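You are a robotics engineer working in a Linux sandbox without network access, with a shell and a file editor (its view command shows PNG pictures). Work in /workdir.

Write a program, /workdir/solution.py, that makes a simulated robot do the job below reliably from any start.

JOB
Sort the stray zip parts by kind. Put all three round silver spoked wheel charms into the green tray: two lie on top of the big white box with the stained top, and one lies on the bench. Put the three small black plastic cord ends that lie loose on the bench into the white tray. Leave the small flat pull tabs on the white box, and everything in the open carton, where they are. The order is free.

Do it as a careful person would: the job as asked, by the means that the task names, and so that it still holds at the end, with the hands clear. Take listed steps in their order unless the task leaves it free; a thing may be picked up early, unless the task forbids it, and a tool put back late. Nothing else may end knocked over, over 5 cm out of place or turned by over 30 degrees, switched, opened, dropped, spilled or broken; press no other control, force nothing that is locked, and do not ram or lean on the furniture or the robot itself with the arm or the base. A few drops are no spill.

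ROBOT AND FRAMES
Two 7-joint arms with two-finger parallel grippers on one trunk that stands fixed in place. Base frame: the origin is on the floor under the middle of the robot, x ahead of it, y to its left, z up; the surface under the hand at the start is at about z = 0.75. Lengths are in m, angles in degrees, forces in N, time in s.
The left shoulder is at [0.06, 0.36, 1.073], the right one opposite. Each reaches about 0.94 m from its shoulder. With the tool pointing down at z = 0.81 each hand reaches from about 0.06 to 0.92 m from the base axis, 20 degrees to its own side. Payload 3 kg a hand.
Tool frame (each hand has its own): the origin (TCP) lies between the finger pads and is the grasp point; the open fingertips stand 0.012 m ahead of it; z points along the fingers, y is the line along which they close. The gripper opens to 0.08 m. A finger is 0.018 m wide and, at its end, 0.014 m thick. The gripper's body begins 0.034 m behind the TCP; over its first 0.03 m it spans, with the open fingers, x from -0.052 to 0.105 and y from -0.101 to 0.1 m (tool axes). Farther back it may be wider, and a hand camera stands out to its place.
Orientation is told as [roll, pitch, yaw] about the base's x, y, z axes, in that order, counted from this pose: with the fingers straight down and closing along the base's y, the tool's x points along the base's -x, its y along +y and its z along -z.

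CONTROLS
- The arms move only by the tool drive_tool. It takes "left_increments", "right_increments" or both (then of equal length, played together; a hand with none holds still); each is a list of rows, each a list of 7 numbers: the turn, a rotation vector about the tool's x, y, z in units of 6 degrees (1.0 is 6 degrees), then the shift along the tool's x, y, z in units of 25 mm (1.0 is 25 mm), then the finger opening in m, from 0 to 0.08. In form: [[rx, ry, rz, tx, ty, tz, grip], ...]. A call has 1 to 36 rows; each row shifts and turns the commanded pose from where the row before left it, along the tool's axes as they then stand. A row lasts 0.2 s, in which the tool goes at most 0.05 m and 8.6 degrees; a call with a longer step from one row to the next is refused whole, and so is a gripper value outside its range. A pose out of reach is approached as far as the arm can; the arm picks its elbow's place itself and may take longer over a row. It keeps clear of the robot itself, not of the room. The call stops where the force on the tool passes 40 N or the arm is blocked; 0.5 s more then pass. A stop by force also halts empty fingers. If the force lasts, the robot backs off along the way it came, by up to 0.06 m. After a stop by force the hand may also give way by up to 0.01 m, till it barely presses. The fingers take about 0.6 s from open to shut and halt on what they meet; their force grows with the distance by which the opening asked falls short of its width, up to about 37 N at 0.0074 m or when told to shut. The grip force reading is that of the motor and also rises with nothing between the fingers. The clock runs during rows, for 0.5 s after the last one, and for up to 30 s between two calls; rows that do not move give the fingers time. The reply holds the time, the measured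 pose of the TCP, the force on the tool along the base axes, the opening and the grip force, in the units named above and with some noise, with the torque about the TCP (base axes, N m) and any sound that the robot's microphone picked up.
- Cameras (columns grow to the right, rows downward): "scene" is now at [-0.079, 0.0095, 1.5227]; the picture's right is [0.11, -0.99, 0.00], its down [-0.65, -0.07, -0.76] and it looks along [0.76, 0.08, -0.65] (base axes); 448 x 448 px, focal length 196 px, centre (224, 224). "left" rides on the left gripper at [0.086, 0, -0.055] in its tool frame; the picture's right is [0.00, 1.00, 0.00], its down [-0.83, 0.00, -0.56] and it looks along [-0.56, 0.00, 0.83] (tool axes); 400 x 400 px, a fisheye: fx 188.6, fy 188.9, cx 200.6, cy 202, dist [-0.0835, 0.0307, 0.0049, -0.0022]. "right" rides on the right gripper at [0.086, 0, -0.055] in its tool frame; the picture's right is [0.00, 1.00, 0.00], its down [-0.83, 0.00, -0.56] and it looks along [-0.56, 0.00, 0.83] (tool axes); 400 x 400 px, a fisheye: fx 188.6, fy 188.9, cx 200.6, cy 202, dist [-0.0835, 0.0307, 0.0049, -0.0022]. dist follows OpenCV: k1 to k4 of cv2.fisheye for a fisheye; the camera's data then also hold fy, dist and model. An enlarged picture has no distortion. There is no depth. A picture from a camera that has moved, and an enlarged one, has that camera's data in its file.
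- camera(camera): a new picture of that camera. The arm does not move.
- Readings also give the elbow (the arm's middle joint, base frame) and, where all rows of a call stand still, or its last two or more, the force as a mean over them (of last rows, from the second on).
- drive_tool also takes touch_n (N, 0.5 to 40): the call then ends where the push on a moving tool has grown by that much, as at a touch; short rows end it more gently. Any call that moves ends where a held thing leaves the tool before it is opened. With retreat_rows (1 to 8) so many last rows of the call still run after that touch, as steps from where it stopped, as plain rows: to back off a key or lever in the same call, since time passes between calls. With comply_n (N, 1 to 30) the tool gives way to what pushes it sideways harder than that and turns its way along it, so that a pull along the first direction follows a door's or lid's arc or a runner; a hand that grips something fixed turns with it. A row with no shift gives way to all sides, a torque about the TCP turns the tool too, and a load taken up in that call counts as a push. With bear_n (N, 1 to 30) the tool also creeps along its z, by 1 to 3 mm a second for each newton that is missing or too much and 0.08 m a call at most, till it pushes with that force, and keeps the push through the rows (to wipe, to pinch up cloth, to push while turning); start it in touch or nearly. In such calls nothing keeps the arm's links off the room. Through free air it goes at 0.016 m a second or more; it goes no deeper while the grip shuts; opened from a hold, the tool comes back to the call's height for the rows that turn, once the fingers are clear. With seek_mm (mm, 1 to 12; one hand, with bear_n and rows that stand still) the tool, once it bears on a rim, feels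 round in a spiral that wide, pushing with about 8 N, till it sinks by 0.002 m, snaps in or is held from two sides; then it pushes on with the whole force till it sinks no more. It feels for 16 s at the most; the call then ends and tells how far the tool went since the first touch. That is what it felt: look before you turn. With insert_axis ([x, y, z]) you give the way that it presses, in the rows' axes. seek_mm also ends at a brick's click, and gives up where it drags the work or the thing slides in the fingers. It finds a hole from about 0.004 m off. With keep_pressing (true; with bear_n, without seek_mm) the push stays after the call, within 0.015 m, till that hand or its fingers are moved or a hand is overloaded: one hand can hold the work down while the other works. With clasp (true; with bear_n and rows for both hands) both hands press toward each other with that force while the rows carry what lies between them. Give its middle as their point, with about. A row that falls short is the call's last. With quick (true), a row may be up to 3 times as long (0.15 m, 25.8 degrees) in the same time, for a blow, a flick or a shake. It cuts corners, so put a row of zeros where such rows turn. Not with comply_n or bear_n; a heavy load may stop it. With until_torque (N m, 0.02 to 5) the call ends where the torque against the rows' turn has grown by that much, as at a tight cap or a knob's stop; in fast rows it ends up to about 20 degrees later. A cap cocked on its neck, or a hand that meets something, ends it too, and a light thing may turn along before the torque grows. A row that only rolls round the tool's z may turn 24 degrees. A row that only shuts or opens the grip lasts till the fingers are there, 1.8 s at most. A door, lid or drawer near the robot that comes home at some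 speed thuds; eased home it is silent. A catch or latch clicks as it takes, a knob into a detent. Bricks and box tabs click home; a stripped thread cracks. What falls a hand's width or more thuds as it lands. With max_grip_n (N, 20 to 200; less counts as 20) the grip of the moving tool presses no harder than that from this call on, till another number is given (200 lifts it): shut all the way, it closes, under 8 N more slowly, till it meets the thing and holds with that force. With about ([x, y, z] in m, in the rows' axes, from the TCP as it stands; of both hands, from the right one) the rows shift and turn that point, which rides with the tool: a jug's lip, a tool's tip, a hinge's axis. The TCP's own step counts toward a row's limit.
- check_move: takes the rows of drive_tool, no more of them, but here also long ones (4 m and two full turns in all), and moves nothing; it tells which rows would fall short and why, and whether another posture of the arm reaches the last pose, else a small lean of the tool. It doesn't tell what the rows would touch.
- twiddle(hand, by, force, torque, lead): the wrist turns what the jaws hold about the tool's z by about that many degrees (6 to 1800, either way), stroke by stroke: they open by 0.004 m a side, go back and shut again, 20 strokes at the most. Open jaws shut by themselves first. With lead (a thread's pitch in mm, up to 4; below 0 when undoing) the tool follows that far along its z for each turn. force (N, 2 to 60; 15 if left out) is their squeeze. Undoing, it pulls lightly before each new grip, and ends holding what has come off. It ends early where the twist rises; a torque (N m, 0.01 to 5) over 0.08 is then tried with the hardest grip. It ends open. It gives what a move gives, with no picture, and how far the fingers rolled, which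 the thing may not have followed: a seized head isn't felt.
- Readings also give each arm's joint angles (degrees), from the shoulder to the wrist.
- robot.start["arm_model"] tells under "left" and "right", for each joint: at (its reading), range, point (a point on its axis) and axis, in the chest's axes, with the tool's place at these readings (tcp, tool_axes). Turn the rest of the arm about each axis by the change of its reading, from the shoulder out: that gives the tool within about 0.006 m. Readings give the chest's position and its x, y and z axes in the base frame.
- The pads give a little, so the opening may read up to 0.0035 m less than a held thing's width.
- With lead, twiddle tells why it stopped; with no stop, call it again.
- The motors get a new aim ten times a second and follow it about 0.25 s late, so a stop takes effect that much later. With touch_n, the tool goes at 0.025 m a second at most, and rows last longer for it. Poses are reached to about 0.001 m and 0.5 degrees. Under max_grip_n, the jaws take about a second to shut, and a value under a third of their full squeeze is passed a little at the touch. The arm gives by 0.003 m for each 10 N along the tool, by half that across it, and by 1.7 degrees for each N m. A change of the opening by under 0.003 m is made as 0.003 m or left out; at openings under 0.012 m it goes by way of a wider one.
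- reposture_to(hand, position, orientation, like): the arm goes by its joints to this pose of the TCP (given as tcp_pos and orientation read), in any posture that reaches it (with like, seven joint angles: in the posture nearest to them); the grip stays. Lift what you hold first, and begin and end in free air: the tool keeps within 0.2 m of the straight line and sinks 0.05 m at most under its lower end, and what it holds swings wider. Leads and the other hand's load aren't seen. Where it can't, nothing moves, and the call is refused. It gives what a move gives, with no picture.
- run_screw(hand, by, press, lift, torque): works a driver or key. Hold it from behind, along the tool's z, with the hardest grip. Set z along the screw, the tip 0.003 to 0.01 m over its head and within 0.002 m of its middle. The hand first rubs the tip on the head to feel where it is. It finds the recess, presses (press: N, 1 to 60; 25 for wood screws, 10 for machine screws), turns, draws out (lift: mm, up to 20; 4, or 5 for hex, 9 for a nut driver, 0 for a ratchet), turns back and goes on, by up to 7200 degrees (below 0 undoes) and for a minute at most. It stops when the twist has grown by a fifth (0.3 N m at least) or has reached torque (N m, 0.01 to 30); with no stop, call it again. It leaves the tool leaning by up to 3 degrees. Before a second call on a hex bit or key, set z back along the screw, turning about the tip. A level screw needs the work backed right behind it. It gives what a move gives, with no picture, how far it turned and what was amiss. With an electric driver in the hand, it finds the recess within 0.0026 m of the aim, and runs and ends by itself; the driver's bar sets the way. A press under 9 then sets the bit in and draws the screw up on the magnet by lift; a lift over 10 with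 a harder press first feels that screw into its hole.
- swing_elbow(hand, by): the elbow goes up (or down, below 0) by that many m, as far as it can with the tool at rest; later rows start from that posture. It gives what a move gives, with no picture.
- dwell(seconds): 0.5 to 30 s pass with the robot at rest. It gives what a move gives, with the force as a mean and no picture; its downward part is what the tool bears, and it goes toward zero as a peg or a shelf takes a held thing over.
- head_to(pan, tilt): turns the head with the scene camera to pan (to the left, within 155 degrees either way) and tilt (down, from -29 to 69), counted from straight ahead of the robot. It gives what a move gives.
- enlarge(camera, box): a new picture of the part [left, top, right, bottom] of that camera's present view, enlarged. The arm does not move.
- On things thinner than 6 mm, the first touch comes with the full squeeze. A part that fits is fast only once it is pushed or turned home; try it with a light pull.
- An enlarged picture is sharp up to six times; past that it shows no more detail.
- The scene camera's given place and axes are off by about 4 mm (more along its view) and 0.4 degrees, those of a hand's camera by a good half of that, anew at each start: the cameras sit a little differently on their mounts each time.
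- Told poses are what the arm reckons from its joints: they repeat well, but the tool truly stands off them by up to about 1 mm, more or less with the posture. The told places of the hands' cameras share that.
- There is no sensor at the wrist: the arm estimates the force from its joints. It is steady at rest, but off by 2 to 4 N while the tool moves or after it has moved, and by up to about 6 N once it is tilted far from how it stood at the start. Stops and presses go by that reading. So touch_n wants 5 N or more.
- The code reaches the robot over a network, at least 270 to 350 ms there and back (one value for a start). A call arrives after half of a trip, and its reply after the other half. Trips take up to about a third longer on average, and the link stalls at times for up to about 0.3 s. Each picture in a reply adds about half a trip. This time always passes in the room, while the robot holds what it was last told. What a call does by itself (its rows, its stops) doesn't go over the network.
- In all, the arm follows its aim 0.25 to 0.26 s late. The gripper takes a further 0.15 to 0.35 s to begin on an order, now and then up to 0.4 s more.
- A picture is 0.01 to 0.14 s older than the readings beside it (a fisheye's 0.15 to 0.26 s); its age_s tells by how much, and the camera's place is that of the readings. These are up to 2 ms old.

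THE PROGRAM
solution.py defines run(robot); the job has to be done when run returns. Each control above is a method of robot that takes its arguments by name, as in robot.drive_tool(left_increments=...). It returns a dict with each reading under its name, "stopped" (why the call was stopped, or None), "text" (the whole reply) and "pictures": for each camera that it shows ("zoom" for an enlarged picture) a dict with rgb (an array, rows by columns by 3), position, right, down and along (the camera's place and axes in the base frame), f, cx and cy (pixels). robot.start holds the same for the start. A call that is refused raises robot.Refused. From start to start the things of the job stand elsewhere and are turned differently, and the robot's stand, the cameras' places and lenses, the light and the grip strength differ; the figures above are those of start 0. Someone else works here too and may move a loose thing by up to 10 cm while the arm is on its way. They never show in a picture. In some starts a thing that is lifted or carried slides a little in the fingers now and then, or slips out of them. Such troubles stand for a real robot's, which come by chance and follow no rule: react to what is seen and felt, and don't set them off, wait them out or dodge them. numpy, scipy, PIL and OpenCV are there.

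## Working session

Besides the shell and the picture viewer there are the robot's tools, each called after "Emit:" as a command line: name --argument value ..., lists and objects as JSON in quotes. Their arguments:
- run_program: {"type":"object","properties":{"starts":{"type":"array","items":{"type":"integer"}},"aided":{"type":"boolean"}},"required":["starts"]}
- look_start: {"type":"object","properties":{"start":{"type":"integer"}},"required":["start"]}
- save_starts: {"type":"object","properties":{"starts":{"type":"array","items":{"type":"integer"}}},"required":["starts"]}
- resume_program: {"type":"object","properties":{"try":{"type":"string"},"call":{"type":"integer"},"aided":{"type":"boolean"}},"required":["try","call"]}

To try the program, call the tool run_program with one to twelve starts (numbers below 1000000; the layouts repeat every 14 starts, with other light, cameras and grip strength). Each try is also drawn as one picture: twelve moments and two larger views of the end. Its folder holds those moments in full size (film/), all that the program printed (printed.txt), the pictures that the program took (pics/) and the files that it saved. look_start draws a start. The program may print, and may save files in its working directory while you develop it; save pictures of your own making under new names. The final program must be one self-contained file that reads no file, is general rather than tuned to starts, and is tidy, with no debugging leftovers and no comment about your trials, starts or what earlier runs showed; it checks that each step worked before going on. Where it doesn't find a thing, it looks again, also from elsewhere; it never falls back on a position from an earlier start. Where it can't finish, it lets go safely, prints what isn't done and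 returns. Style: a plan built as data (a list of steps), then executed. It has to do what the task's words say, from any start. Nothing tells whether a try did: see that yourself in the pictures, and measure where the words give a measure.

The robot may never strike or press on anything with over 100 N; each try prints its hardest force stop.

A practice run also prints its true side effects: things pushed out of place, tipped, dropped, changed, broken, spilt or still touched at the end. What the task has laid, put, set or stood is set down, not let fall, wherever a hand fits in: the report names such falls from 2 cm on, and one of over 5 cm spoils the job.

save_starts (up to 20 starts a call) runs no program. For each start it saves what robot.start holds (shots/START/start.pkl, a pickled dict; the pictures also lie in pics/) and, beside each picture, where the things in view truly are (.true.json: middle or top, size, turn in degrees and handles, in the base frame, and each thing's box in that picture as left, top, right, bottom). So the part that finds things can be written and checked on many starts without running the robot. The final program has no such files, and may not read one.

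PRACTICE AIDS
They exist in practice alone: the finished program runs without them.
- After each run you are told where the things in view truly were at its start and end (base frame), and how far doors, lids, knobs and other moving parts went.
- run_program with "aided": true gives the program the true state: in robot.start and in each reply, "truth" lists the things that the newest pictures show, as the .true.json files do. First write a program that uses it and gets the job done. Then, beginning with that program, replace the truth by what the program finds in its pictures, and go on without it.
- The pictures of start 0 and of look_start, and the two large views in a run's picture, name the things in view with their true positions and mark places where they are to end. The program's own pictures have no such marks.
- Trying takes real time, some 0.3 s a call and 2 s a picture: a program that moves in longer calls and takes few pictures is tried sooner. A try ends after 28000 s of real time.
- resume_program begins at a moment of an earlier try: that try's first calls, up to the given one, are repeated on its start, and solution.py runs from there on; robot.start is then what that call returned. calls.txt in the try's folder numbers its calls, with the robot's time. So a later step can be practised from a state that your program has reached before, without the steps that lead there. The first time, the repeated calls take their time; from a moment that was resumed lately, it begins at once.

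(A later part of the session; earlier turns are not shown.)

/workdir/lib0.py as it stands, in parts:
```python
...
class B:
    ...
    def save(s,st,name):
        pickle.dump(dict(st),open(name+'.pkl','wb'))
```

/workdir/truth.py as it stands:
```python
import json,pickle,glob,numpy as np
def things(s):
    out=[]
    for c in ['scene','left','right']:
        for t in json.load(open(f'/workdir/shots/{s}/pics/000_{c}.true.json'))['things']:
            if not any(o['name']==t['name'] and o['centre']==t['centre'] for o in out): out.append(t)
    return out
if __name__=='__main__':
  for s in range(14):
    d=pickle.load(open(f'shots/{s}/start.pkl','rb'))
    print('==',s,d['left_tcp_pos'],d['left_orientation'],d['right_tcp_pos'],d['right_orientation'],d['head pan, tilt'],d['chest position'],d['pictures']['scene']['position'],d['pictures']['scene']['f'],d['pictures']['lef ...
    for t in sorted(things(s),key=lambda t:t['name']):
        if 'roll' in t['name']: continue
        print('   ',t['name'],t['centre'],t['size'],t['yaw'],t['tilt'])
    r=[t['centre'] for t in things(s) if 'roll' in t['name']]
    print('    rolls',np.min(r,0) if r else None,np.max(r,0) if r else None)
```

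Emit:
run_program --starts '[112,113,114,115,116,117,118,119,120,121,122,123]'

```text
start 112: the program ran to its end; ended at 329 s after 135 calls; force stops 0; side effects: none; picture: runs/018_start112/film.png
truly, at the start (base frame, m): wheel charm middle [0.835, -0.05, 0.842], turned -122.0 degrees; green sorting tray middle [0.495, 0.142, 0.763], turned -135.0 degrees; wheel charm middle [0.52, 0.259, 0.752], turned 36.0 degrees; cord end middle [0.602, 0.198, 0.755], turned -153.0 degrees; white sorting tray middle [0.515, -0.223, 0.763], turned 151.0 degrees; cord end middle [0.609, -0.048, 0.755], turned 15.0 degrees; roll of small bags middle [0.726, 0.246, 0.773], turned 4.0 degrees; roll of small bags middle [0.725, 0.263, 0.773], turned 4.0 degrees; roll of small bags middle [0.722, 0.237, 0.761], turned 4.0 degrees; roll of small bags middle [0.72, 0.254, 0.761], turned 4.0 degrees; roll of small bags middle [0.723, 0.297, 0.773], turned 4.0 degrees; roll of small bags middle [0.722, 0.272, 0.761], turned 4.0 degrees; roll of small bags middle [0.723, 0.289, 0.761], turned 4.0 degrees; roll of small bags middle [0.72, 0.332, 0.773], turned 4.0 degrees; roll of small bags middle [0.72, 0.306, 0.761], turned 4.0 degrees; roll of small bags middle [0.716, 0.323, 0.761], turned 4.0 degrees
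truly, at the end (base frame, m): wheel charm middle [0.413, 0.137, 0.756], turned -61.0 degrees; green sorting tray middle [0.43, 0.158, 0.763], turned -133.0 degrees; wheel charm middle [0.415, 0.172, 0.756], turned 28.0 degrees; wheel charm middle [0.453, 0.179, 0.756], turned 49.0 degrees; cord end middle [0.545, -0.24, 0.759], turned 166.0 degrees; white sorting tray middle [0.516, -0.224, 0.763], turned 151.0 degrees; cord end middle [0.489, -0.209, 0.759], turned -14.0 degrees; cord end middle [0.512, -0.229, 0.759], turned 151.0 degrees
pick_up: wheel charm, left hand
put_in_tray: wheel charm, left hand
pick_up: wheel charm, right hand
put_in_tray: wheel charm, right hand
pick_up: wheel charm, right hand
put_in_tray: wheel charm, right hand
pick_up: cord end, left hand
put_in_tray: cord end, left hand
pick_up: cord end, left hand
put_in_tray: cord end, left hand
pick_up: cord end, right hand
put_in_tray: cord end, right hand
done: the charms are in the green tray and the cord ends in the white tray

start 113: the program ran to its end; ended at 316 s after 133 calls; force stops 0; side effects: none; picture: runs/018_start113/film.png
truly, at the start (base frame, m): wheel charm middle [0.907, 0.081, 0.842], turned 130.0 degrees; green sorting tray middle [0.503, 0.21, 0.763], turned 4.0 degrees; wheel charm middle [0.607, 0.255, 0.752], turned 89.0 degrees; cord end middle [0.64, -0.082, 0.755], turned -141.0 degrees; white sorting tray middle [0.56, -0.22, 0.763], turned -44.0 degrees; cord end middle [0.532, 0.03, 0.755], turned -69.0 degrees; cord end middle [0.61, 0.107, 0.755], turned -138.0 degrees; zip pull tab middle [0.841, -0.168, 0.841], turned -20.0 degrees; zip pull tab middle [0.9, -0.143, 0.841], turned 61.0 degrees; zip pull tab middle [0.904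, -0.117, 0.841], turned -165.0 degrees; zip pull tab middle [0.82, -0.252, 0.766], turned 130.0 degrees; zip pull tab middle [0.788, -0.299, 0.766], turned 170.0 degrees; zip pull tab middle [0.813, -0.273, 0.763], turned -141.0 degrees; teardrop zip puller middle [0.781, -0.326, 0.764], turned -148.0 degrees; white counting box middle [0.871, -0.048, 0.795], turned -93.0 degrees; long zip puller middle [0.76, -0.358, 0.767], turned 2.0 degrees
truly, at the end (base frame, m): wheel charm middle [0.504, 0.209, 0.756], turned -169.0 degrees; green sorting tray middle [0.504, 0.211, 0.763], turned 4.0 degrees; wheel charm middle [0.47, 0.204, 0.756], turned 8.0 degrees; wheel charm middle [0.538, 0.215, 0.756], turned 92.0 degrees; cord end middle [0.573, -0.202, 0.759], turned -149.0 degrees; white sorting tray middle [0.561, -0.22, 0.763], turned -44.0 degrees; cord end middle [0.54, -0.203, 0.759], turned -59.0 degrees
pick_up: wheel charm, left hand
put_in_tray: wheel charm, left hand
pick_up: wheel charm, right hand
put_in_tray: wheel charm, right hand
pick_up: wheel charm, left hand
put_in_tray: wheel charm, left hand
pick_up: cord end, left hand
put_in_tray: cord end, left hand
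pick_up: cord end, right hand
put_in_tray: cord end, right hand
pick_up: cord end, right hand
put_in_tray: cord end, right hand
done: the charms are in the green tray and the cord ends in the white tray

start 114: the program ran to its end; ended at 409 s after 163 calls; force stops 0; side effects: none; picture: runs/018_start114/film.png
truly, at the start (base frame, m): wheel charm middle [0.77, -0.122, 0.842], turned -176.0 degrees; green sorting tray middle [0.567, 0.138, 0.763], turned 5.0 degrees; wheel charm middle [0.921, -0.072, 0.842], turned 68.0 degrees; wheel charm middle [0.573, 0.044, 0.752], turned 17.0 degrees; cord end middle [0.619, 0.004, 0.755], turned 175.0 degrees; white sorting tray middle [0.607, -0.143, 0.763], turned -173.0 degrees; cord end middle [0.552, -0.034, 0.755], turned 13.0 degrees; cord end middle [0.65, -0.064, 0.755], turned 170.0 degrees; roll of small bags middle [0.726, 0.246, 0.773], turned 4.0 degrees; roll of small bags middle [0.725, 0.263, 0.773], turned 4.0 degrees; roll of small bags middle [0.722, 0.237, 0.761], turned 4.0 degrees; roll of small bags middle [0.72, 0.254, 0.761], turned 4.0 degrees; roll of small bags middle [0.723, 0.297, 0.773], turned 4.0 degrees; roll of small bags middle [0.722, 0.272, 0.761], turned 4.0 degrees; roll of small bags middle [0.723, 0.289, 0.761], turned 4.0 degrees; roll of small bags middle [0.72, 0.332, 0.773], turned 4.0 degrees
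truly, at the end (base frame, m): wheel charm middle [0.54, 0.136, 0.756], turned -101.0 degrees; green sorting tray middle [0.567, 0.138, 0.763], turned 5.0 degrees; wheel charm middle [0.57, 0.122, 0.758], turned -17.0 degrees; wheel charm middle [0.598, 0.142, 0.756], turned 71.0 degrees; cord end middle [0.637, -0.14, 0.759], turned 172.0 degrees; white sorting tray middle [0.607, -0.144, 0.763], turned -173.0 degrees; cord end middle [0.577, -0.146, 0.759], turned 7.0 degrees; cord end middle [0.607, -0.132, 0.759], turned 98.0 degrees
truly, parts that move: tape reel turns from 0 (shut) to 360 (open) degrees: -0 at the start, -0 to -0 on the way, -0 at the end
pick_up: wheel charm, left hand
put_in_tray: wheel charm, left hand
pick_up: wheel charm, right hand
put_in_tray: wheel charm, right hand
pick_up: wheel charm, right hand
put_in_tray: wheel charm, right hand
pick_up: cord end, left hand
put_in_tray: cord end, left hand
pick_up: cord end, left hand
put_in_tray: cord end, left hand
pick_up: cord end, right hand
the jaws did not close on the cord end
pick_up: cord end, right hand
put_in_tray: cord end, right hand
done: the charms are in the green tray and the cord ends in the white tray

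start 115: the program ran to its end; ended at 364 s after 149 calls; force stops 0; side effects: none; picture: runs/018_start115/film.png
truly, at the start (base frame, m): wheel charm middle [0.771, -0.137, 0.842], turned -62.0 degrees; green sorting tray middle [0.496, 0.304, 0.763], turned 132.0 degrees; wheel charm middle [0.848, -0.13, 0.842], turned -98.0 degrees; wheel charm middle [0.628, 0.176, 0.752], turned 153.0 degrees; cord end middle [0.613, -0.116, 0.755], turned 15.0 degrees; white sorting tray middle [0.501, -0.092, 0.763], turned -91.0 degrees; cord end middle [0.516, 0.095, 0.755], turned 125.0 degrees; cord end middle [0.652, 0.052, 0.755], turned 42.0 degrees; roll of small bags middle [0.725, 0.263, 0.773], turned 4.0 degrees; roll of small bags middle [0.726, 0.246, 0.773], turned 4.0 degrees; roll of small bags middle [0.723, 0.297, 0.773], turned 4.0 degrees; roll of small bags middle [0.72, 0.254, 0.761], turned 4.0 degrees; roll of small bags middle [0.722, 0.237, 0.761], turned 4.0 degrees; roll of small bags middle [0.722, 0.272, 0.761], turned 4.0 degrees; roll of small bags middle [0.72, 0.332, 0.773], turned 4.0 degrees; roll of small bags middle [0.723, 0.289, 0.761], turned 4.0 degrees
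truly, at the end (base frame, m): wheel charm middle [0.517, 0.281, 0.756], turned 133.0 degrees; green sorting tray middle [0.496, 0.304, 0.763], turned 132.0 degrees; wheel charm middle [0.483, 0.292, 0.756], turned -31.0 degrees; wheel charm middle [0.477, 0.326, 0.756], turned 94.0 degrees; cord end middle [0.501, -0.062, 0.759], turned 74.0 degrees; white sorting tray middle [0.501, -0.092, 0.763], turned -91.0 degrees; cord end middle [0.5, -0.124, 0.759], turned 104.0 degrees; cord end middle [0.519, -0.095, 0.759], turned 15.0 degrees
pick_up: wheel charm, left hand
put_in_tray: wheel charm, left hand
pick_up: wheel charm, right hand
put_in_tray: wheel charm, right hand
pick_up: wheel charm, left hand
sliding the wheel charm closer
put_in_tray: wheel charm, left hand
pick_up: cord end, left hand
put_in_tray: cord end, left hand
pick_up: cord end, right hand
put_in_tray: cord end, right hand
pick_up: cord end, right hand
put_in_tray: cord end, right hand
done: the charms are in the green tray and the cord ends in the white tray

start 116: the program ran to its end; ended at 355 s after 141 calls; force stops 0; side effects: none; picture: runs/018_start116/film.png
truly, at the start (base frame, m): wheel charm middle [0.867, 0.007, 0.842], turned 94.0 degrees; green sorting tray middle [0.556, 0.211, 0.763], turned -72.0 degrees; wheel charm middle [0.905, -0.127, 0.842], turned 180.0 degrees; wheel charm middle [0.703, -0.082, 0.752], turned -95.0 degrees; cord end middle [0.59, 0.077, 0.755], turned -98.0 degrees; white sorting tray middle [0.626, -0.145, 0.763], turned 90.0 degrees; cord end middle [0.611, 0.003, 0.755], turned -114.0 degrees; cord end middle [0.627, 0.042, 0.755], turned -156.0 degrees; roll of small bags middle [0.77, 0.332, 0.773], turned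 4.0 degrees; roll of small bags middle [0.773, 0.297, 0.773], turned 4.0 degrees; roll of small bags middle [0.775, 0.263, 0.773], turned 4.0 degrees; roll of small bags middle [0.766, 0.323, 0.761], turned 4.0 degrees; roll of small bags middle [0.764, 0.34, 0.761], turned 4.0 degrees; roll of small bags middle [0.776, 0.246, 0.773], turned 4.0 degrees; roll of small bags middle [0.77, 0.306, 0.761], turned 4.0 degrees; roll of small bags middle [0.766, 0.357, 0.761], turned 4.0 degrees
truly, at the end (base frame, m): wheel charm middle [0.548, 0.237, 0.756], turned -139.0 degrees; green sorting tray middle [0.556, 0.212, 0.763], turned -71.0 degrees; wheel charm middle [0.541, 0.206, 0.758], turned 164.0 degrees; wheel charm middle [0.567, 0.18, 0.756], turned 170.0 degrees; cord end middle [0.627, -0.175, 0.759], turned -104.0 degrees; white sorting tray middle [0.627, -0.144, 0.763], turned 90.0 degrees; cord end middle [0.627, -0.113, 0.759], turned -106.0 degrees; cord end middle [0.645, -0.145, 0.759], turned -165.0 degrees
pick_up: wheel charm, left hand
put_in_tray: wheel charm, left hand
pick_up: wheel charm, left hand
put_in_tray: wheel charm, left hand
pick_up: wheel charm, right hand
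sliding the wheel charm closer
put_in_tray: wheel charm, right hand
pick_up: cord end, right hand
put_in_tray: cord end, right hand
pick_up: cord end, right hand
put_in_tray: cord end, right hand
pick_up: cord end, right hand
put_in_tray: cord end, right hand
done: the charms are in the green tray and the cord ends in the white tray

start 117: the program ran to its end; ended at 340 s after 135 calls; force stops 0; side effects: none; picture: runs/018_start117/film.png
truly, at the start (base frame, m): wheel charm middle [0.783, 0.033, 0.842], turned -6.0 degrees; green sorting tray middle [0.565, 0.218, 0.763], turned -103.0 degrees; wheel charm middle [0.779, -0.045, 0.842], turned -122.0 degrees; wheel charm middle [0.651, -0.075, 0.752], turned 137.0 degrees; cord end middle [0.574, 0.082, 0.755], turned 75.0 degrees; white sorting tray middle [0.606, -0.22, 0.763], turned -125.0 degrees; cord end middle [0.641, -0.042, 0.755], turned -26.0 degrees; cord end middle [0.623, 0.009, 0.755], turned 80.0 degrees; roll of small bags middle [0.725, 0.263, 0.773], turned 4.0 degrees; roll of small bags middle [0.726, 0.246, 0.773], turned 4.0 degrees; roll of small bags middle [0.723, 0.297, 0.773], turned 4.0 degrees; roll of small bags middle [0.72, 0.254, 0.761], turned 4.0 degrees; roll of small bags middle [0.722, 0.237, 0.761], turned 4.0 degrees; roll of small bags middle [0.722, 0.272, 0.761], turned 4.0 degrees; roll of small bags middle [0.72, 0.332, 0.773], turned 4.0 degrees; roll of small bags middle [0.723, 0.289, 0.761], turned 4.0 degrees
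truly, at the end (base frame, m): wheel charm middle [0.551, 0.222, 0.758], turned -11.0 degrees; green sorting tray middle [0.565, 0.218, 0.763], turned -103.0 degrees; wheel charm middle [0.572, 0.233, 0.756], turned -89.0 degrees; wheel charm middle [0.559, 0.187, 0.756], turned 77.0 degrees; cord end middle [0.587, -0.245, 0.759], turned 40.0 degrees; white sorting tray middle [0.607, -0.22, 0.763], turned -125.0 degrees; cord end middle [0.629, -0.224, 0.759], turned -35.0 degrees; cord end middle [0.614, -0.189, 0.759], turned 25.0 degrees
pick_up: wheel charm, left hand
put_in_tray: wheel charm, left hand
pick_up: wheel charm, right hand
put_in_tray: wheel charm, right hand
pick_up: wheel charm, left hand
put_in_tray: wheel charm, left hand
pick_up: cord end, right hand
put_in_tray: cord end, right hand
pick_up: cord end, right hand
put_in_tray: cord end, right hand
pick_up: cord end, left hand
put_in_tray: cord end, left hand
done: the charms are in the green tray and the cord ends in the white tray

start 118: the program ran to its end; ended at 344 s after 138 calls; force stops 0; side effects: none; picture: runs/018_start118/film.png
truly, at the start (base frame, m): wheel charm middle [0.946, -0.148, 0.842], turned -29.0 degrees; green sorting tray middle [0.508, 0.201, 0.763], turned 161.0 degrees; wheel charm middle [0.779, -0.104, 0.842], turned 85.0 degrees; wheel charm middle [0.632, 0.088, 0.752], turned 139.0 degrees; cord end middle [0.533, 0.103, 0.755], turned -104.0 degrees; white sorting tray middle [0.578, -0.23, 0.763], turned 42.0 degrees; cord end middle [0.559, 0.068, 0.755], turned -107.0 degrees; cord end middle [0.52, -0.013, 0.755], turned -123.0 degrees; roll of small bags middle [0.726, 0.246, 0.773], turned 4.0 degrees; roll of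 small bags middle [0.725, 0.263, 0.773], turned 4.0 degrees; roll of small bags middle [0.722, 0.237, 0.761], turned 4.0 degrees; roll of small bags middle [0.72, 0.254, 0.761], turned 4.0 degrees; roll of small bags middle [0.723, 0.297, 0.773], turned 4.0 degrees; roll of small bags middle [0.722, 0.272, 0.761], turned 4.0 degrees; roll of small bags middle [0.723, 0.289, 0.761], turned 4.0 degrees; roll of small bags middle [0.72, 0.306, 0.761], turned 4.0 degrees
truly, at the end (base frame, m): wheel charm middle [0.507, 0.2, 0.758], turned -9.0 degrees; green sorting tray middle [0.508, 0.201, 0.763], turned 161.0 degrees; wheel charm middle [0.48, 0.211, 0.756], turned 125.0 degrees; wheel charm middle [0.54, 0.189, 0.756], turned 124.0 degrees; cord end middle [0.601, -0.21, 0.759], turned -152.0 degrees; white sorting tray middle [0.578, -0.23, 0.763], turned 42.0 degrees; cord end middle [0.566, -0.217, 0.759], turned -47.0 degrees; cord end middle [0.557, -0.25, 0.759], turned -123.0 degrees
truly, parts that move: tape reel turns from 0 (shut) to 360 (open) degrees: -0 at the start, -0 to -0 on the way, -0 at the end
pick_up: wheel charm, left hand
put_in_tray: wheel charm, left hand
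pick_up: wheel charm, right hand
put_in_tray: wheel charm, right hand
pick_up: wheel charm, right hand
sliding the wheel charm closer
put_in_tray: wheel charm, right hand
pick_up: cord end, right hand
put_in_tray: cord end, right hand
pick_up: cord end, right hand
put_in_tray: cord end, right hand
pick_up: cord end, right hand
put_in_tray: cord end, right hand
done: the charms are in the green tray and the cord ends in the white tray

start 119: the program ran to its end; ended at 327 s after 134 calls; force stops 0; side effects: none; picture: runs/018_start119/film.png
truly, at the start (base frame, m): green sorting tray middle [0.533, 0.27, 0.763], turned -98.0 degrees; wheel charm middle [0.778, 0.059, 0.842], turned -78.0 degrees; wheel charm middle [0.62, -0.087, 0.752], turned 45.0 degrees; cord end middle [0.612, -0.237, 0.755], turned -45.0 degrees; white sorting tray middle [0.516, -0.043, 0.763], turned 74.0 degrees; cord end middle [0.654, -0.001, 0.755], turned 123.0 degrees; cord end middle [0.6, 0.124, 0.755], turned 26.0 degrees; roll of small bags middle [0.723, 0.297, 0.773], turned 4.0 degrees; roll of small bags middle [0.725, 0.263, 0.773], turned 4.0 degrees; roll of small bags middle [0.726, 0.246, 0.773], turned 4.0 degrees; roll of small bags middle [0.72, 0.332, 0.773], turned 4.0 degrees; roll of small bags middle [0.72, 0.254, 0.761], turned 4.0 degrees; roll of small bags middle [0.722, 0.272, 0.761], turned 4.0 degrees; roll of small bags middle [0.723, 0.289, 0.761], turned 4.0 degrees; roll of small bags middle [0.716, 0.323, 0.761], turned 4.0 degrees; roll of small bags middle [0.72, 0.306, 0.761], turned 4.0 degrees
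truly, at the end (base frame, m): wheel charm middle [0.515, 0.274, 0.756], turned -79.0 degrees; green sorting tray middle [0.533, 0.27, 0.763], turned -98.0 degrees; wheel charm middle [0.539, 0.301, 0.756], turned -177.0 degrees; wheel charm middle [0.529, 0.241, 0.756], turned -20.0 degrees; cord end middle [0.51, -0.071, 0.759], turned 59.0 degrees; white sorting tray middle [0.516, -0.043, 0.763], turned 74.0 degrees; cord end middle [0.499, -0.035, 0.759], turned 163.0 degrees; cord end middle [0.525, -0.011, 0.759], turned -91.0 degrees
pick_up: wheel charm, right hand
put_in_tray: wheel charm, right hand
pick_up: wheel charm, left hand
put_in_tray: wheel charm, left hand
pick_up: wheel charm, right hand
put_in_tray: wheel charm, right hand
pick_up: cord end, right hand
put_in_tray: cord end, right hand
pick_up: cord end, right hand
put_in_tray: cord end, right hand
pick_up: cord end, left hand
put_in_tray: cord end, left hand
done: the charms are in the green tray and the cord ends in the white tray

start 120: the program ran to its end; ended at 327 s after 132 calls; force stops 0; side effects: none; picture: runs/018_start120/film.png
truly, at the start (base frame, m): wheel charm middle [0.911, 0.058, 0.842], turned -12.0 degrees; green sorting tray middle [0.511, 0.187, 0.763], turned 108.0 degrees; wheel charm middle [0.836, -0.06, 0.842], turned -38.0 degrees; wheel charm middle [0.641, -0.008, 0.752], turned -35.0 degrees; cord end middle [0.606, 0.106, 0.755], turned -41.0 degrees; white sorting tray middle [0.497, -0.174, 0.763], turned -49.0 degrees; cord end middle [0.649, -0.055, 0.755], turned 99.0 degrees; cord end middle [0.558, -0.016, 0.755], turned -156.0 degrees; roll of small bags middle [0.726, 0.246, 0.773], turned 4.0 degrees; roll of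 small bags middle [0.725, 0.263, 0.773], turned 4.0 degrees; roll of small bags middle [0.722, 0.237, 0.761], turned 4.0 degrees; roll of small bags middle [0.723, 0.297, 0.773], turned 4.0 degrees; roll of small bags middle [0.72, 0.254, 0.761], turned 4.0 degrees; roll of small bags middle [0.722, 0.272, 0.761], turned 4.0 degrees; roll of small bags middle [0.723, 0.289, 0.761], turned 4.0 degrees; roll of small bags middle [0.72, 0.332, 0.773], turned 4.0 degrees
truly, at the end (base frame, m): wheel charm middle [0.52, 0.191, 0.758], turned 19.0 degrees; green sorting tray middle [0.512, 0.187, 0.763], turned 108.0 degrees; wheel charm middle [0.5, 0.216, 0.756], turned -117.0 degrees; wheel charm middle [0.519, 0.153, 0.756], turned -78.0 degrees; cord end middle [0.519, -0.198, 0.759], turned -48.0 degrees; white sorting tray middle [0.497, -0.175, 0.763], turned -49.0 degrees; cord end middle [0.485, -0.185, 0.759], turned 42.0 degrees; cord end middle [0.478, -0.153, 0.759], turned 147.0 degrees
pick_up: wheel charm, left hand
put_in_tray: wheel charm, left hand
pick_up: wheel charm, right hand
put_in_tray: wheel charm, right hand
pick_up: wheel charm, left hand
put_in_tray: wheel charm, left hand
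pick_up: cord end, right hand
put_in_tray: cord end, right hand
pick_up: cord end, right hand
put_in_tray: cord end, right hand
pick_up: cord end, right hand
put_in_tray: cord end, right hand
done: the charms are in the green tray and the cord ends in the white tray

start 121: the program ran to its end; ended at 364 s after 140 calls; force stops 0; side effects: none; picture: runs/018_start121/film.png
truly, at the start (base frame, m): wheel charm middle [0.785, -0.107, 0.842], turned -29.0 degrees; green sorting tray middle [0.499, 0.164, 0.763], turned 141.0 degrees; wheel charm middle [0.834, -0.031, 0.842], turned -169.0 degrees; wheel charm middle [0.613, -0.157, 0.752], turned 168.0 degrees; cord end middle [0.536, -0.151, 0.755], turned -6.0 degrees; white sorting tray middle [0.57, -0.26, 0.763], turned 161.0 degrees; cord end middle [0.542, 0.065, 0.755], turned -43.0 degrees; cord end middle [0.643, 0.077, 0.755], turned 122.0 degrees; roll of small bags middle [0.726, 0.246, 0.773], turned 4.0 degrees; roll of small bags middle [0.725, 0.264, 0.773], turned 4.0 degrees; roll of small bags middle [0.723, 0.298, 0.773], turned 4.0 degrees; roll of small bags middle [0.72, 0.255, 0.761], turned 4.0 degrees; roll of small bags middle [0.722, 0.237, 0.761], turned 4.0 degrees; roll of small bags middle [0.72, 0.332, 0.773], turned 4.0 degrees; roll of small bags middle [0.722, 0.272, 0.761], turned 4.0 degrees; roll of small bags middle [0.723, 0.289, 0.761], turned 4.0 degrees
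truly, at the end (base frame, m): wheel charm middle [0.525, 0.146, 0.756], turned 11.0 degrees; green sorting tray middle [0.499, 0.164, 0.763], turned 141.0 degrees; wheel charm middle [0.489, 0.15, 0.756], turned -128.0 degrees; wheel charm middle [0.476, 0.182, 0.756], turned 131.0 degrees; cord end middle [0.544, -0.338, 0.759], turned 159.0 degrees; white sorting tray middle [0.572, -0.348, 0.763], turned 159.0 degrees; cord end middle [0.6, -0.359, 0.759], turned -21.0 degrees; cord end middle [0.564, -0.365, 0.759], turned -111.0 degrees
pick_up: wheel charm, left hand
put_in_tray: wheel charm, left hand
pick_up: wheel charm, right hand
put_in_tray: wheel charm, right hand
pick_up: wheel charm, right hand
put_in_tray: wheel charm, right hand
pick_up: cord end, left hand
put_in_tray: cord end, left hand
pick_up: cord end, right hand
put_in_tray: cord end, right hand
pick_up: cord end, right hand
put_in_tray: cord end, right hand
done: the charms are in the green tray and the cord ends in the white tray

start 122: the program ran to its end; ended at 352 s after 140 calls; force stops 0; side effects: none; picture: runs/018_start122/film.png
truly, at the start (base frame, m): wheel charm middle [0.892, -0.089, 0.842], turned -46.0 degrees; green sorting tray middle [0.533, 0.243, 0.763], turned -53.0 degrees; wheel charm middle [0.819, -0.009, 0.842], turned -7.0 degrees; wheel charm middle [0.499, -0.185, 0.752], turned -19.0 degrees; cord end middle [0.515, -0.02, 0.755], turned -46.0 degrees; white sorting tray middle [0.626, -0.097, 0.763], turned 125.0 degrees; cord end middle [0.622, -0.197, 0.755], turned -36.0 degrees; cord end middle [0.56, 0.015, 0.755], turned -20.0 degrees; roll of small bags middle [0.723, 0.247, 0.773], turned 4.0 degrees; roll of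 small bags middle [0.725, 0.213, 0.773], turned 4.0 degrees; roll of small bags middle [0.726, 0.196, 0.773], turned 4.0 degrees; roll of small bags middle [0.72, 0.282, 0.773], turned 4.0 degrees; roll of small bags middle [0.72, 0.204, 0.761], turned 4.0 degrees; roll of small bags middle [0.722, 0.222, 0.761], turned 4.0 degrees; roll of small bags middle [0.723, 0.239, 0.761], turned 4.0 degrees; roll of small bags middle [0.72, 0.256, 0.761], turned 4.0 degrees
truly, at the end (base frame, m): wheel charm middle [0.539, 0.246, 0.759], turned -43.0 degrees; green sorting tray middle [0.533, 0.243, 0.763], turned -53.0 degrees; wheel charm middle [0.555, 0.218, 0.756], turned -76.0 degrees; wheel charm middle [0.516, 0.267, 0.756], turned -75.0 degrees; cord end middle [0.61, -0.072, 0.759], turned -40.0 degrees; white sorting tray middle [0.626, -0.098, 0.763], turned 125.0 degrees; cord end middle [0.611, -0.11, 0.759], turned 20.0 degrees; cord end middle [0.644, -0.122, 0.759], turned -40.0 degrees
truly, parts that move: tape reel turns from 0 (shut) to 360 (open) degrees: -0 at the start, -0 to -0 on the way, -0 at the end
pick_up: wheel charm, left hand
put_in_tray: wheel charm, left hand
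pick_up: wheel charm, right hand
put_in_tray: wheel charm, right hand
pick_up: wheel charm, right hand
put_in_tray: wheel charm, right hand
pick_up: cord end, left hand
put_in_tray: cord end, left hand
pick_up: cord end, left hand
put_in_tray: cord end, left hand
pick_up: cord end, right hand
put_in_tray: cord end, right hand
done: the charms are in the green tray and the cord ends in the white tray

start 123: the program ran to its end; ended at 346 s after 138 calls; force stops 0; side effects: none; picture: runs/018_start123/film.png
truly, at the start (base frame, m): wheel charm middle [0.882, 0.028, 0.842], turned -98.0 degrees; green sorting tray middle [0.558, 0.243, 0.763], turned 75.0 degrees; wheel charm middle [0.882, -0.118, 0.842], turned 158.0 degrees; wheel charm middle [0.621, 0.09, 0.752], turned -136.0 degrees; cord end middle [0.547, 0.064, 0.755], turned 23.0 degrees; white sorting tray middle [0.513, -0.039, 0.763], turned 87.0 degrees; cord end middle [0.642, -0.004, 0.755], turned -62.0 degrees; cord end middle [0.59, -0.12, 0.755], turned -20.0 degrees; roll of small bags middle [0.725, 0.213, 0.773], turned 4.0 degrees; roll of small bags middle [0.726, 0.196, 0.773], turned 4.0 degrees; roll of small bags middle [0.723, 0.247, 0.773], turned 4.0 degrees; roll of small bags middle [0.72, 0.282, 0.773], turned 4.0 degrees; roll of small bags middle [0.72, 0.204, 0.761], turned 4.0 degrees; roll of small bags middle [0.722, 0.222, 0.761], turned 4.0 degrees; roll of small bags middle [0.722, 0.187, 0.761], turned 4.0 degrees; roll of small bags middle [0.723, 0.239, 0.761], turned 4.0 degrees
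truly, at the end (base frame, m): wheel charm middle [0.564, 0.272, 0.756], turned 153.0 degrees; green sorting tray middle [0.557, 0.242, 0.763], turned 75.0 degrees; wheel charm middle [0.539, 0.248, 0.758], turned 129.0 degrees; wheel charm middle [0.549, 0.219, 0.756], turned 177.0 degrees; cord end middle [0.515, -0.009, 0.759], turned -77.0 degrees; white sorting tray middle [0.513, -0.039, 0.763], turned 87.0 degrees; cord end middle [0.53, -0.038, 0.759], turned -18.0 degrees; cord end middle [0.511, -0.07, 0.759], turned -78.0 degrees
truly, parts that move: tape reel turns from 0 (shut) to 360 (open) degrees: -0 at the start, -0 to -0 on the way, -0 at the end
pick_up: wheel charm, right hand
put_in_tray: wheel charm, right hand
pick_up: wheel charm, left hand
put_in_tray: wheel charm, left hand
pick_up: wheel charm, right hand
put_in_tray: wheel charm, right hand
pick_up: cord end, right hand
put_in_tray: cord end, right hand
pick_up: cord end, left hand
put_in_tray: cord end, left hand
pick_up: cord end, left hand
put_in_tray: cord end, left hand
done: the charms are in the green tray and the cord ends in the white tray
```

```bash
cd /workdir && ls runs/018_start113/pics | grep png | tail -8; ls runs/018_start114/pics | grep png | tr '\n' ' '; echo; sed -n 108,150p runs/018_start114/calls.txt | cut -c1-220
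```

```text
146_right.png
155_right.png
160_scene.png
161_zoom.png
162_zoom.png
163_zoom.png
164_zoom.png
165_zoom.png
000_left.png 000_right.png 000_scene.png 004_scene.png 005_zoom.png 006_zoom.png 007_zoom.png 008_zoom.png 009_zoom.png 012_right.png 018_left.png 021_left.png 030_left.png 041_left.png 047_right.png 056_right.png 067_right.png 070_right.png 073_right.png 082_right.png 091_right.png 096_left.png 105_left.png 114_left.png 116_left.png 124_left.png 133_left.png 138_right.png 141_right.png 153_scene.png 154_zoom.png 155_zoom.png 156_zoom.png 157_zoom.png 158_zoom.png 162_right.png 164_right.png 166_right.png 169_right.png 176_right.png 185_right.png 189_scene.png 190_zoom.png 191_zoom.png 192_zoom.png 193_zoom.png 194_zoom.png 
108 279.6 s camera
109 284.6 s drive_tool
110 287.3 s reposture_to
111 292.9 s drive_tool
112 293.3 s camera
113 302.4 s drive_tool
114 302.8 s camera
115 305.5 s swing_elbow
116 310.0 s drive_tool
117 312.1 s drive_tool
118 314.9 s drive_tool
119 317.2 s drive_tool
120 318.9 s drive_tool
121 320.1 s drive_tool
122 322.4 s drive_tool
123 324.6 s reposture_to
124 326.1 s head_to
125 326.5 s camera
126 327.0 s enlarge
127 327.6 s enlarge
128 328.1 s enlarge
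129 328.6 s enlarge
130 329.2 s enlarge
131 345.7 s drive_tool
132 346.7 s drive_tool
133 347.1 s camera
134 356.5 s drive_tool
135 356.8 s camera
136 363.0 s drive_tool
137 363.4 s camera
138 366.2 s drive_tool
139 366.5 s camera
140 368.9 s drive_tool
141 371.2 s drive_tool
142 373.7 s drive_tool
143 375.8 s drive_tool
144 377.2 s drive_tool
145 380.1 s drive_tool
146 380.4 s camera
147 385.4 s drive_tool
148 387.5 s drive_tool
149 390.1 s drive_tool
150 391.2 s drive_tool
```

View /workdir/runs/018_start113/film.png

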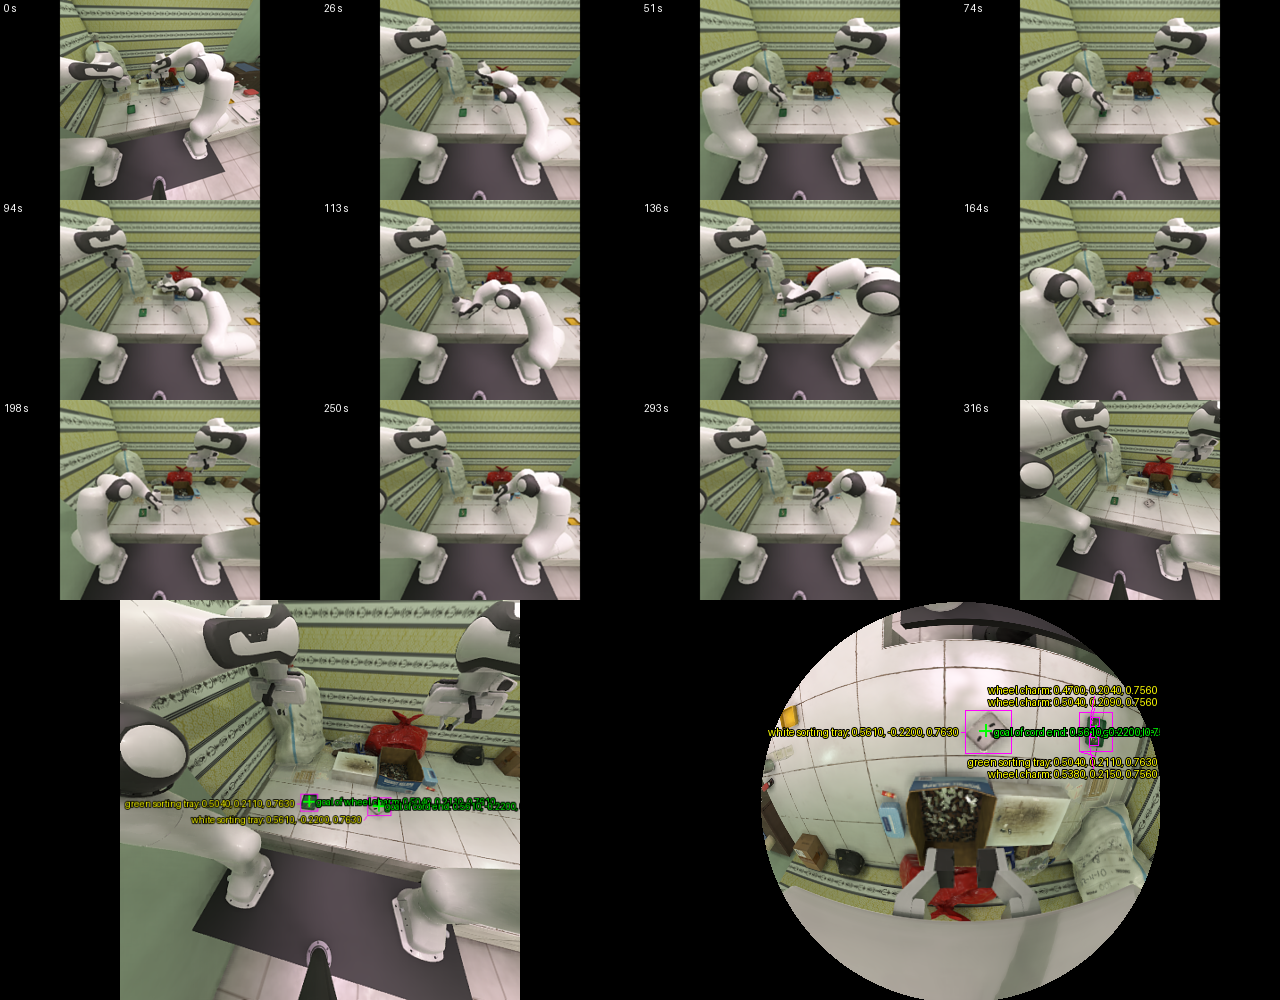

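```bash
cd /workdir && python - <<'E'
from PIL import Image, ImageDraw
fs=['018_start113/pics/155_right','018_start113/pics/162_zoom','018_start113/pics/163_zoom',
    '018_start114/pics/141_right','018_start114/pics/154_zoom','018_start114/pics/169_right',
    '017_start100/pics/134_left','017_start100/pics/138_left','017_start100/pics/157_right']
W=440
im=Image.new('RGB',(3*W,3*W))
for i,f in enumerate(fs):
    a=Image.open('runs/'+f+'.png').convert('RGB').resize((W,W),Image.LANCZOS)
    ImageDraw.Draw(a).text((4,4),f,fill=(255,0,0))
    im.paste(a,(i%3*W,i//3*W))
im.save('pics/v.png')
E
ls runs/018_start114; ls runs/017_start100/pics | grep png | tr '\n' ' '
```

```text
calls.txt
film
film.png
pics
printed.txt
solution.py
000_left.png 000_right.png 000_scene.png 005_scene.png 006_zoom.png 007_zoom.png 008_zoom.png 009_zoom.png 010_zoom.png 013_right.png 018_left.png 021_left.png 030_left.png 041_left.png 047_right.png 056_right.png 067_right.png 070_right.png 080_right.png 090_right.png 093_right.png 101_right.png 110_right.png 112_right.png 120_right.png 129_right.png 134_left.png 138_left.png 149_scene.png 150_zoom.png 151_zoom.png 152_zoom.png 153_zoom.png 154_zoom.png 157_right.png 159_right.png 162_right.png 169_right.png 178_right.png 183_scene.png 184_zoom.png 185_zoom.png 186_zoom.png 187_zoom.png 188_zoom.png 
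```

View /workdir/pics/v.png

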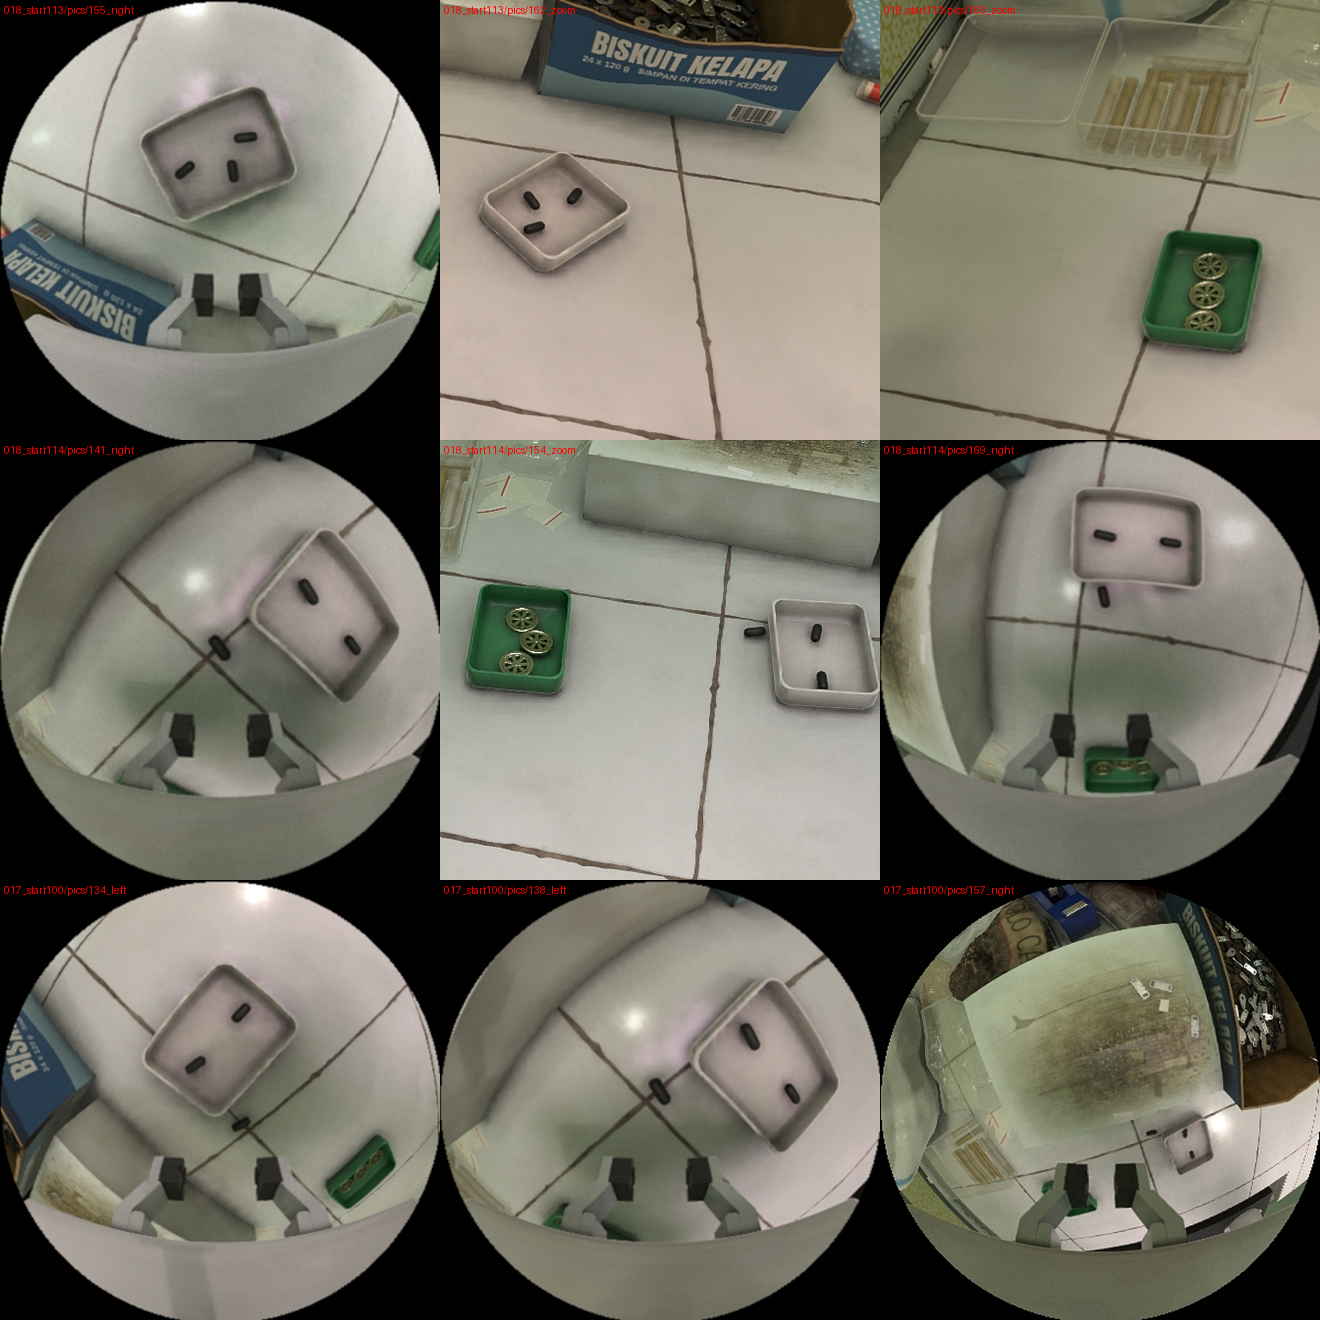

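```bash
cd /workdir && cat runs/018_start114/pics/141_right.json; echo; cat runs/017_start100/pics/138_left.json; echo; cat dev_plan.py | head -70; ls runs/018_start114/pics | sed -n 1,200p | grep -v -E "png|_(left|right|zoom|scene).json" | head
```

```text
{"position": [0.6811, -0.0964, 0.8953], "right": [-0.7053, -0.7089, -0.0021], "down": [-0.6652, 0.6609, 0.3476], "along": [-0.245, 0.2466, -0.9377], "f": 188.6, "cx": 200.6, "cy": 202.0, "fy": 188.9, "dist": [-0.0835, 0.0307, 0.0049, -0.0022], "model": "fisheye", "age_s": 0.192}
{"position": [0.6851, -0.0916, 0.8949], "right": [-0.6588, -0.7523, 0.0079], "down": [-0.7039, 0.6202, 0.3465], "along": [-0.2655, 0.2228, -0.9381], "f": 188.6, "cx": 200.6, "cy": 202.0, "fy": 188.9, "dist": [-0.0835, 0.0307, 0.0049, -0.0022], "model": "fisheye", "age_s": 0.192}
import time,pickle,sys
from main import *
from truth import things
EXTRA={1:[(.892,-.026)],4:[(.905,-.127)],8:[(.911,.058)]}
SHIFT={4:(.05,0),10:(0,-.05),11:(0,-.05),12:(.05,-.05)}
def scene_of(s):
    sh=np.array(SHIFT.get(s,(0,0))); T=things(s)
    box=Thing(BOX,np.array([.871,-.049])+sh,-3); cart=Thing(CARTON,box.xy+np.array([.012,-.290])@box.axes,-3)
    tr={k:Thing(k,np.array(t['centre'][:2]),t['yaw']) for t in T for k in TRAYS if t['name']==k.split()[0]+' sorting tray'}
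    parts=[Thing(t['name'],np.array(t['centre'][:2]),t['yaw'],BOX_TOP if t['centre'][2]>.8 else BENCH) for t in T if t['name'] in GOALS]+[Thing(CHARM,np.array(c),0,BOX_TOP) for c in EXTRA.get(s,[])]
    tabs=[Thing(TAB,np.array([x,y])+sh,a,BOX_TOP) for x,y,a in[(.904,-.117,-165),(.9,-.143,61),(.841,-.168,-20)]]
    return Scene(box,cart,tr,Thing(TUB,box.xy+np.array([-.228+.095,.264+.17])@box.axes,-3),parts,tabs)
if __name__=='__main__':
  for s in map(int,sys.argv[1:]):
    j=Job.__new__(Job); j.scene=sc=scene_of(s); t0=time.time(); plan=j.make_plan(); print('==',s,round(time.time()-t0,1),'s',len(sc.parts),'parts',sum(p.action=='pick_up' for p in plan))
    for st in plan:
        p=st.part
        if st.action=='pick_up' and p.foot==BOX_TOP:
            for i in range(4):
                if plan_grasp(sc,st.hand,p,0): break
                m=plan_slide(sc,st.hand,p,0)
                if not m: print('  NO SLIDE'); break
                print('  slide',p.xy.round(3),m.pose[3:].round(),m.shift.round(3),round(m.cost,1),body_clearance(st.hand,m.pose,sc).round(3)); p.xy=p.xy+m.shift
        if st.action=='pick_up':
            m=plan_grasp(sc,st.hand,p,0); ld=load_of(p,m.pose,SHAPES[p.kind][1]); sc.parts.remove(p)
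            print('  ',st.hand[0],p.kind[:4],p.xy.round(3),m.pose[3:].round(),round(m.opening,3),round(m.cost,1),end=' -> ')
        if st.action.startswith('put'):
            tr=sc.trays[GOALS[p.kind]]; r=plan_release(sc,st.hand,ld,tr,m.pose[3]); p.xy=placed(r.pose,ld.points).mean(0)[:2]; p.foot=.754; sc.parts.append(p)
            a=m.pose+HOVER*UP; g=r.pose+.04*UP; rt=np.linspace(a,g,12); o=sc.trays[[k for k in TRAYS if k!=tr.kind][0]]; print('[%.3f>%.3f]'%(o.outline_distance(rt[:,:2]).min(),o.outline_distance(steered(sc,rt,ld)[:,:2]).min()),((p.xy-tr.xy)@tr.axes.T).round(3),r.pose[3:].round(),round(r.cost,1))
```

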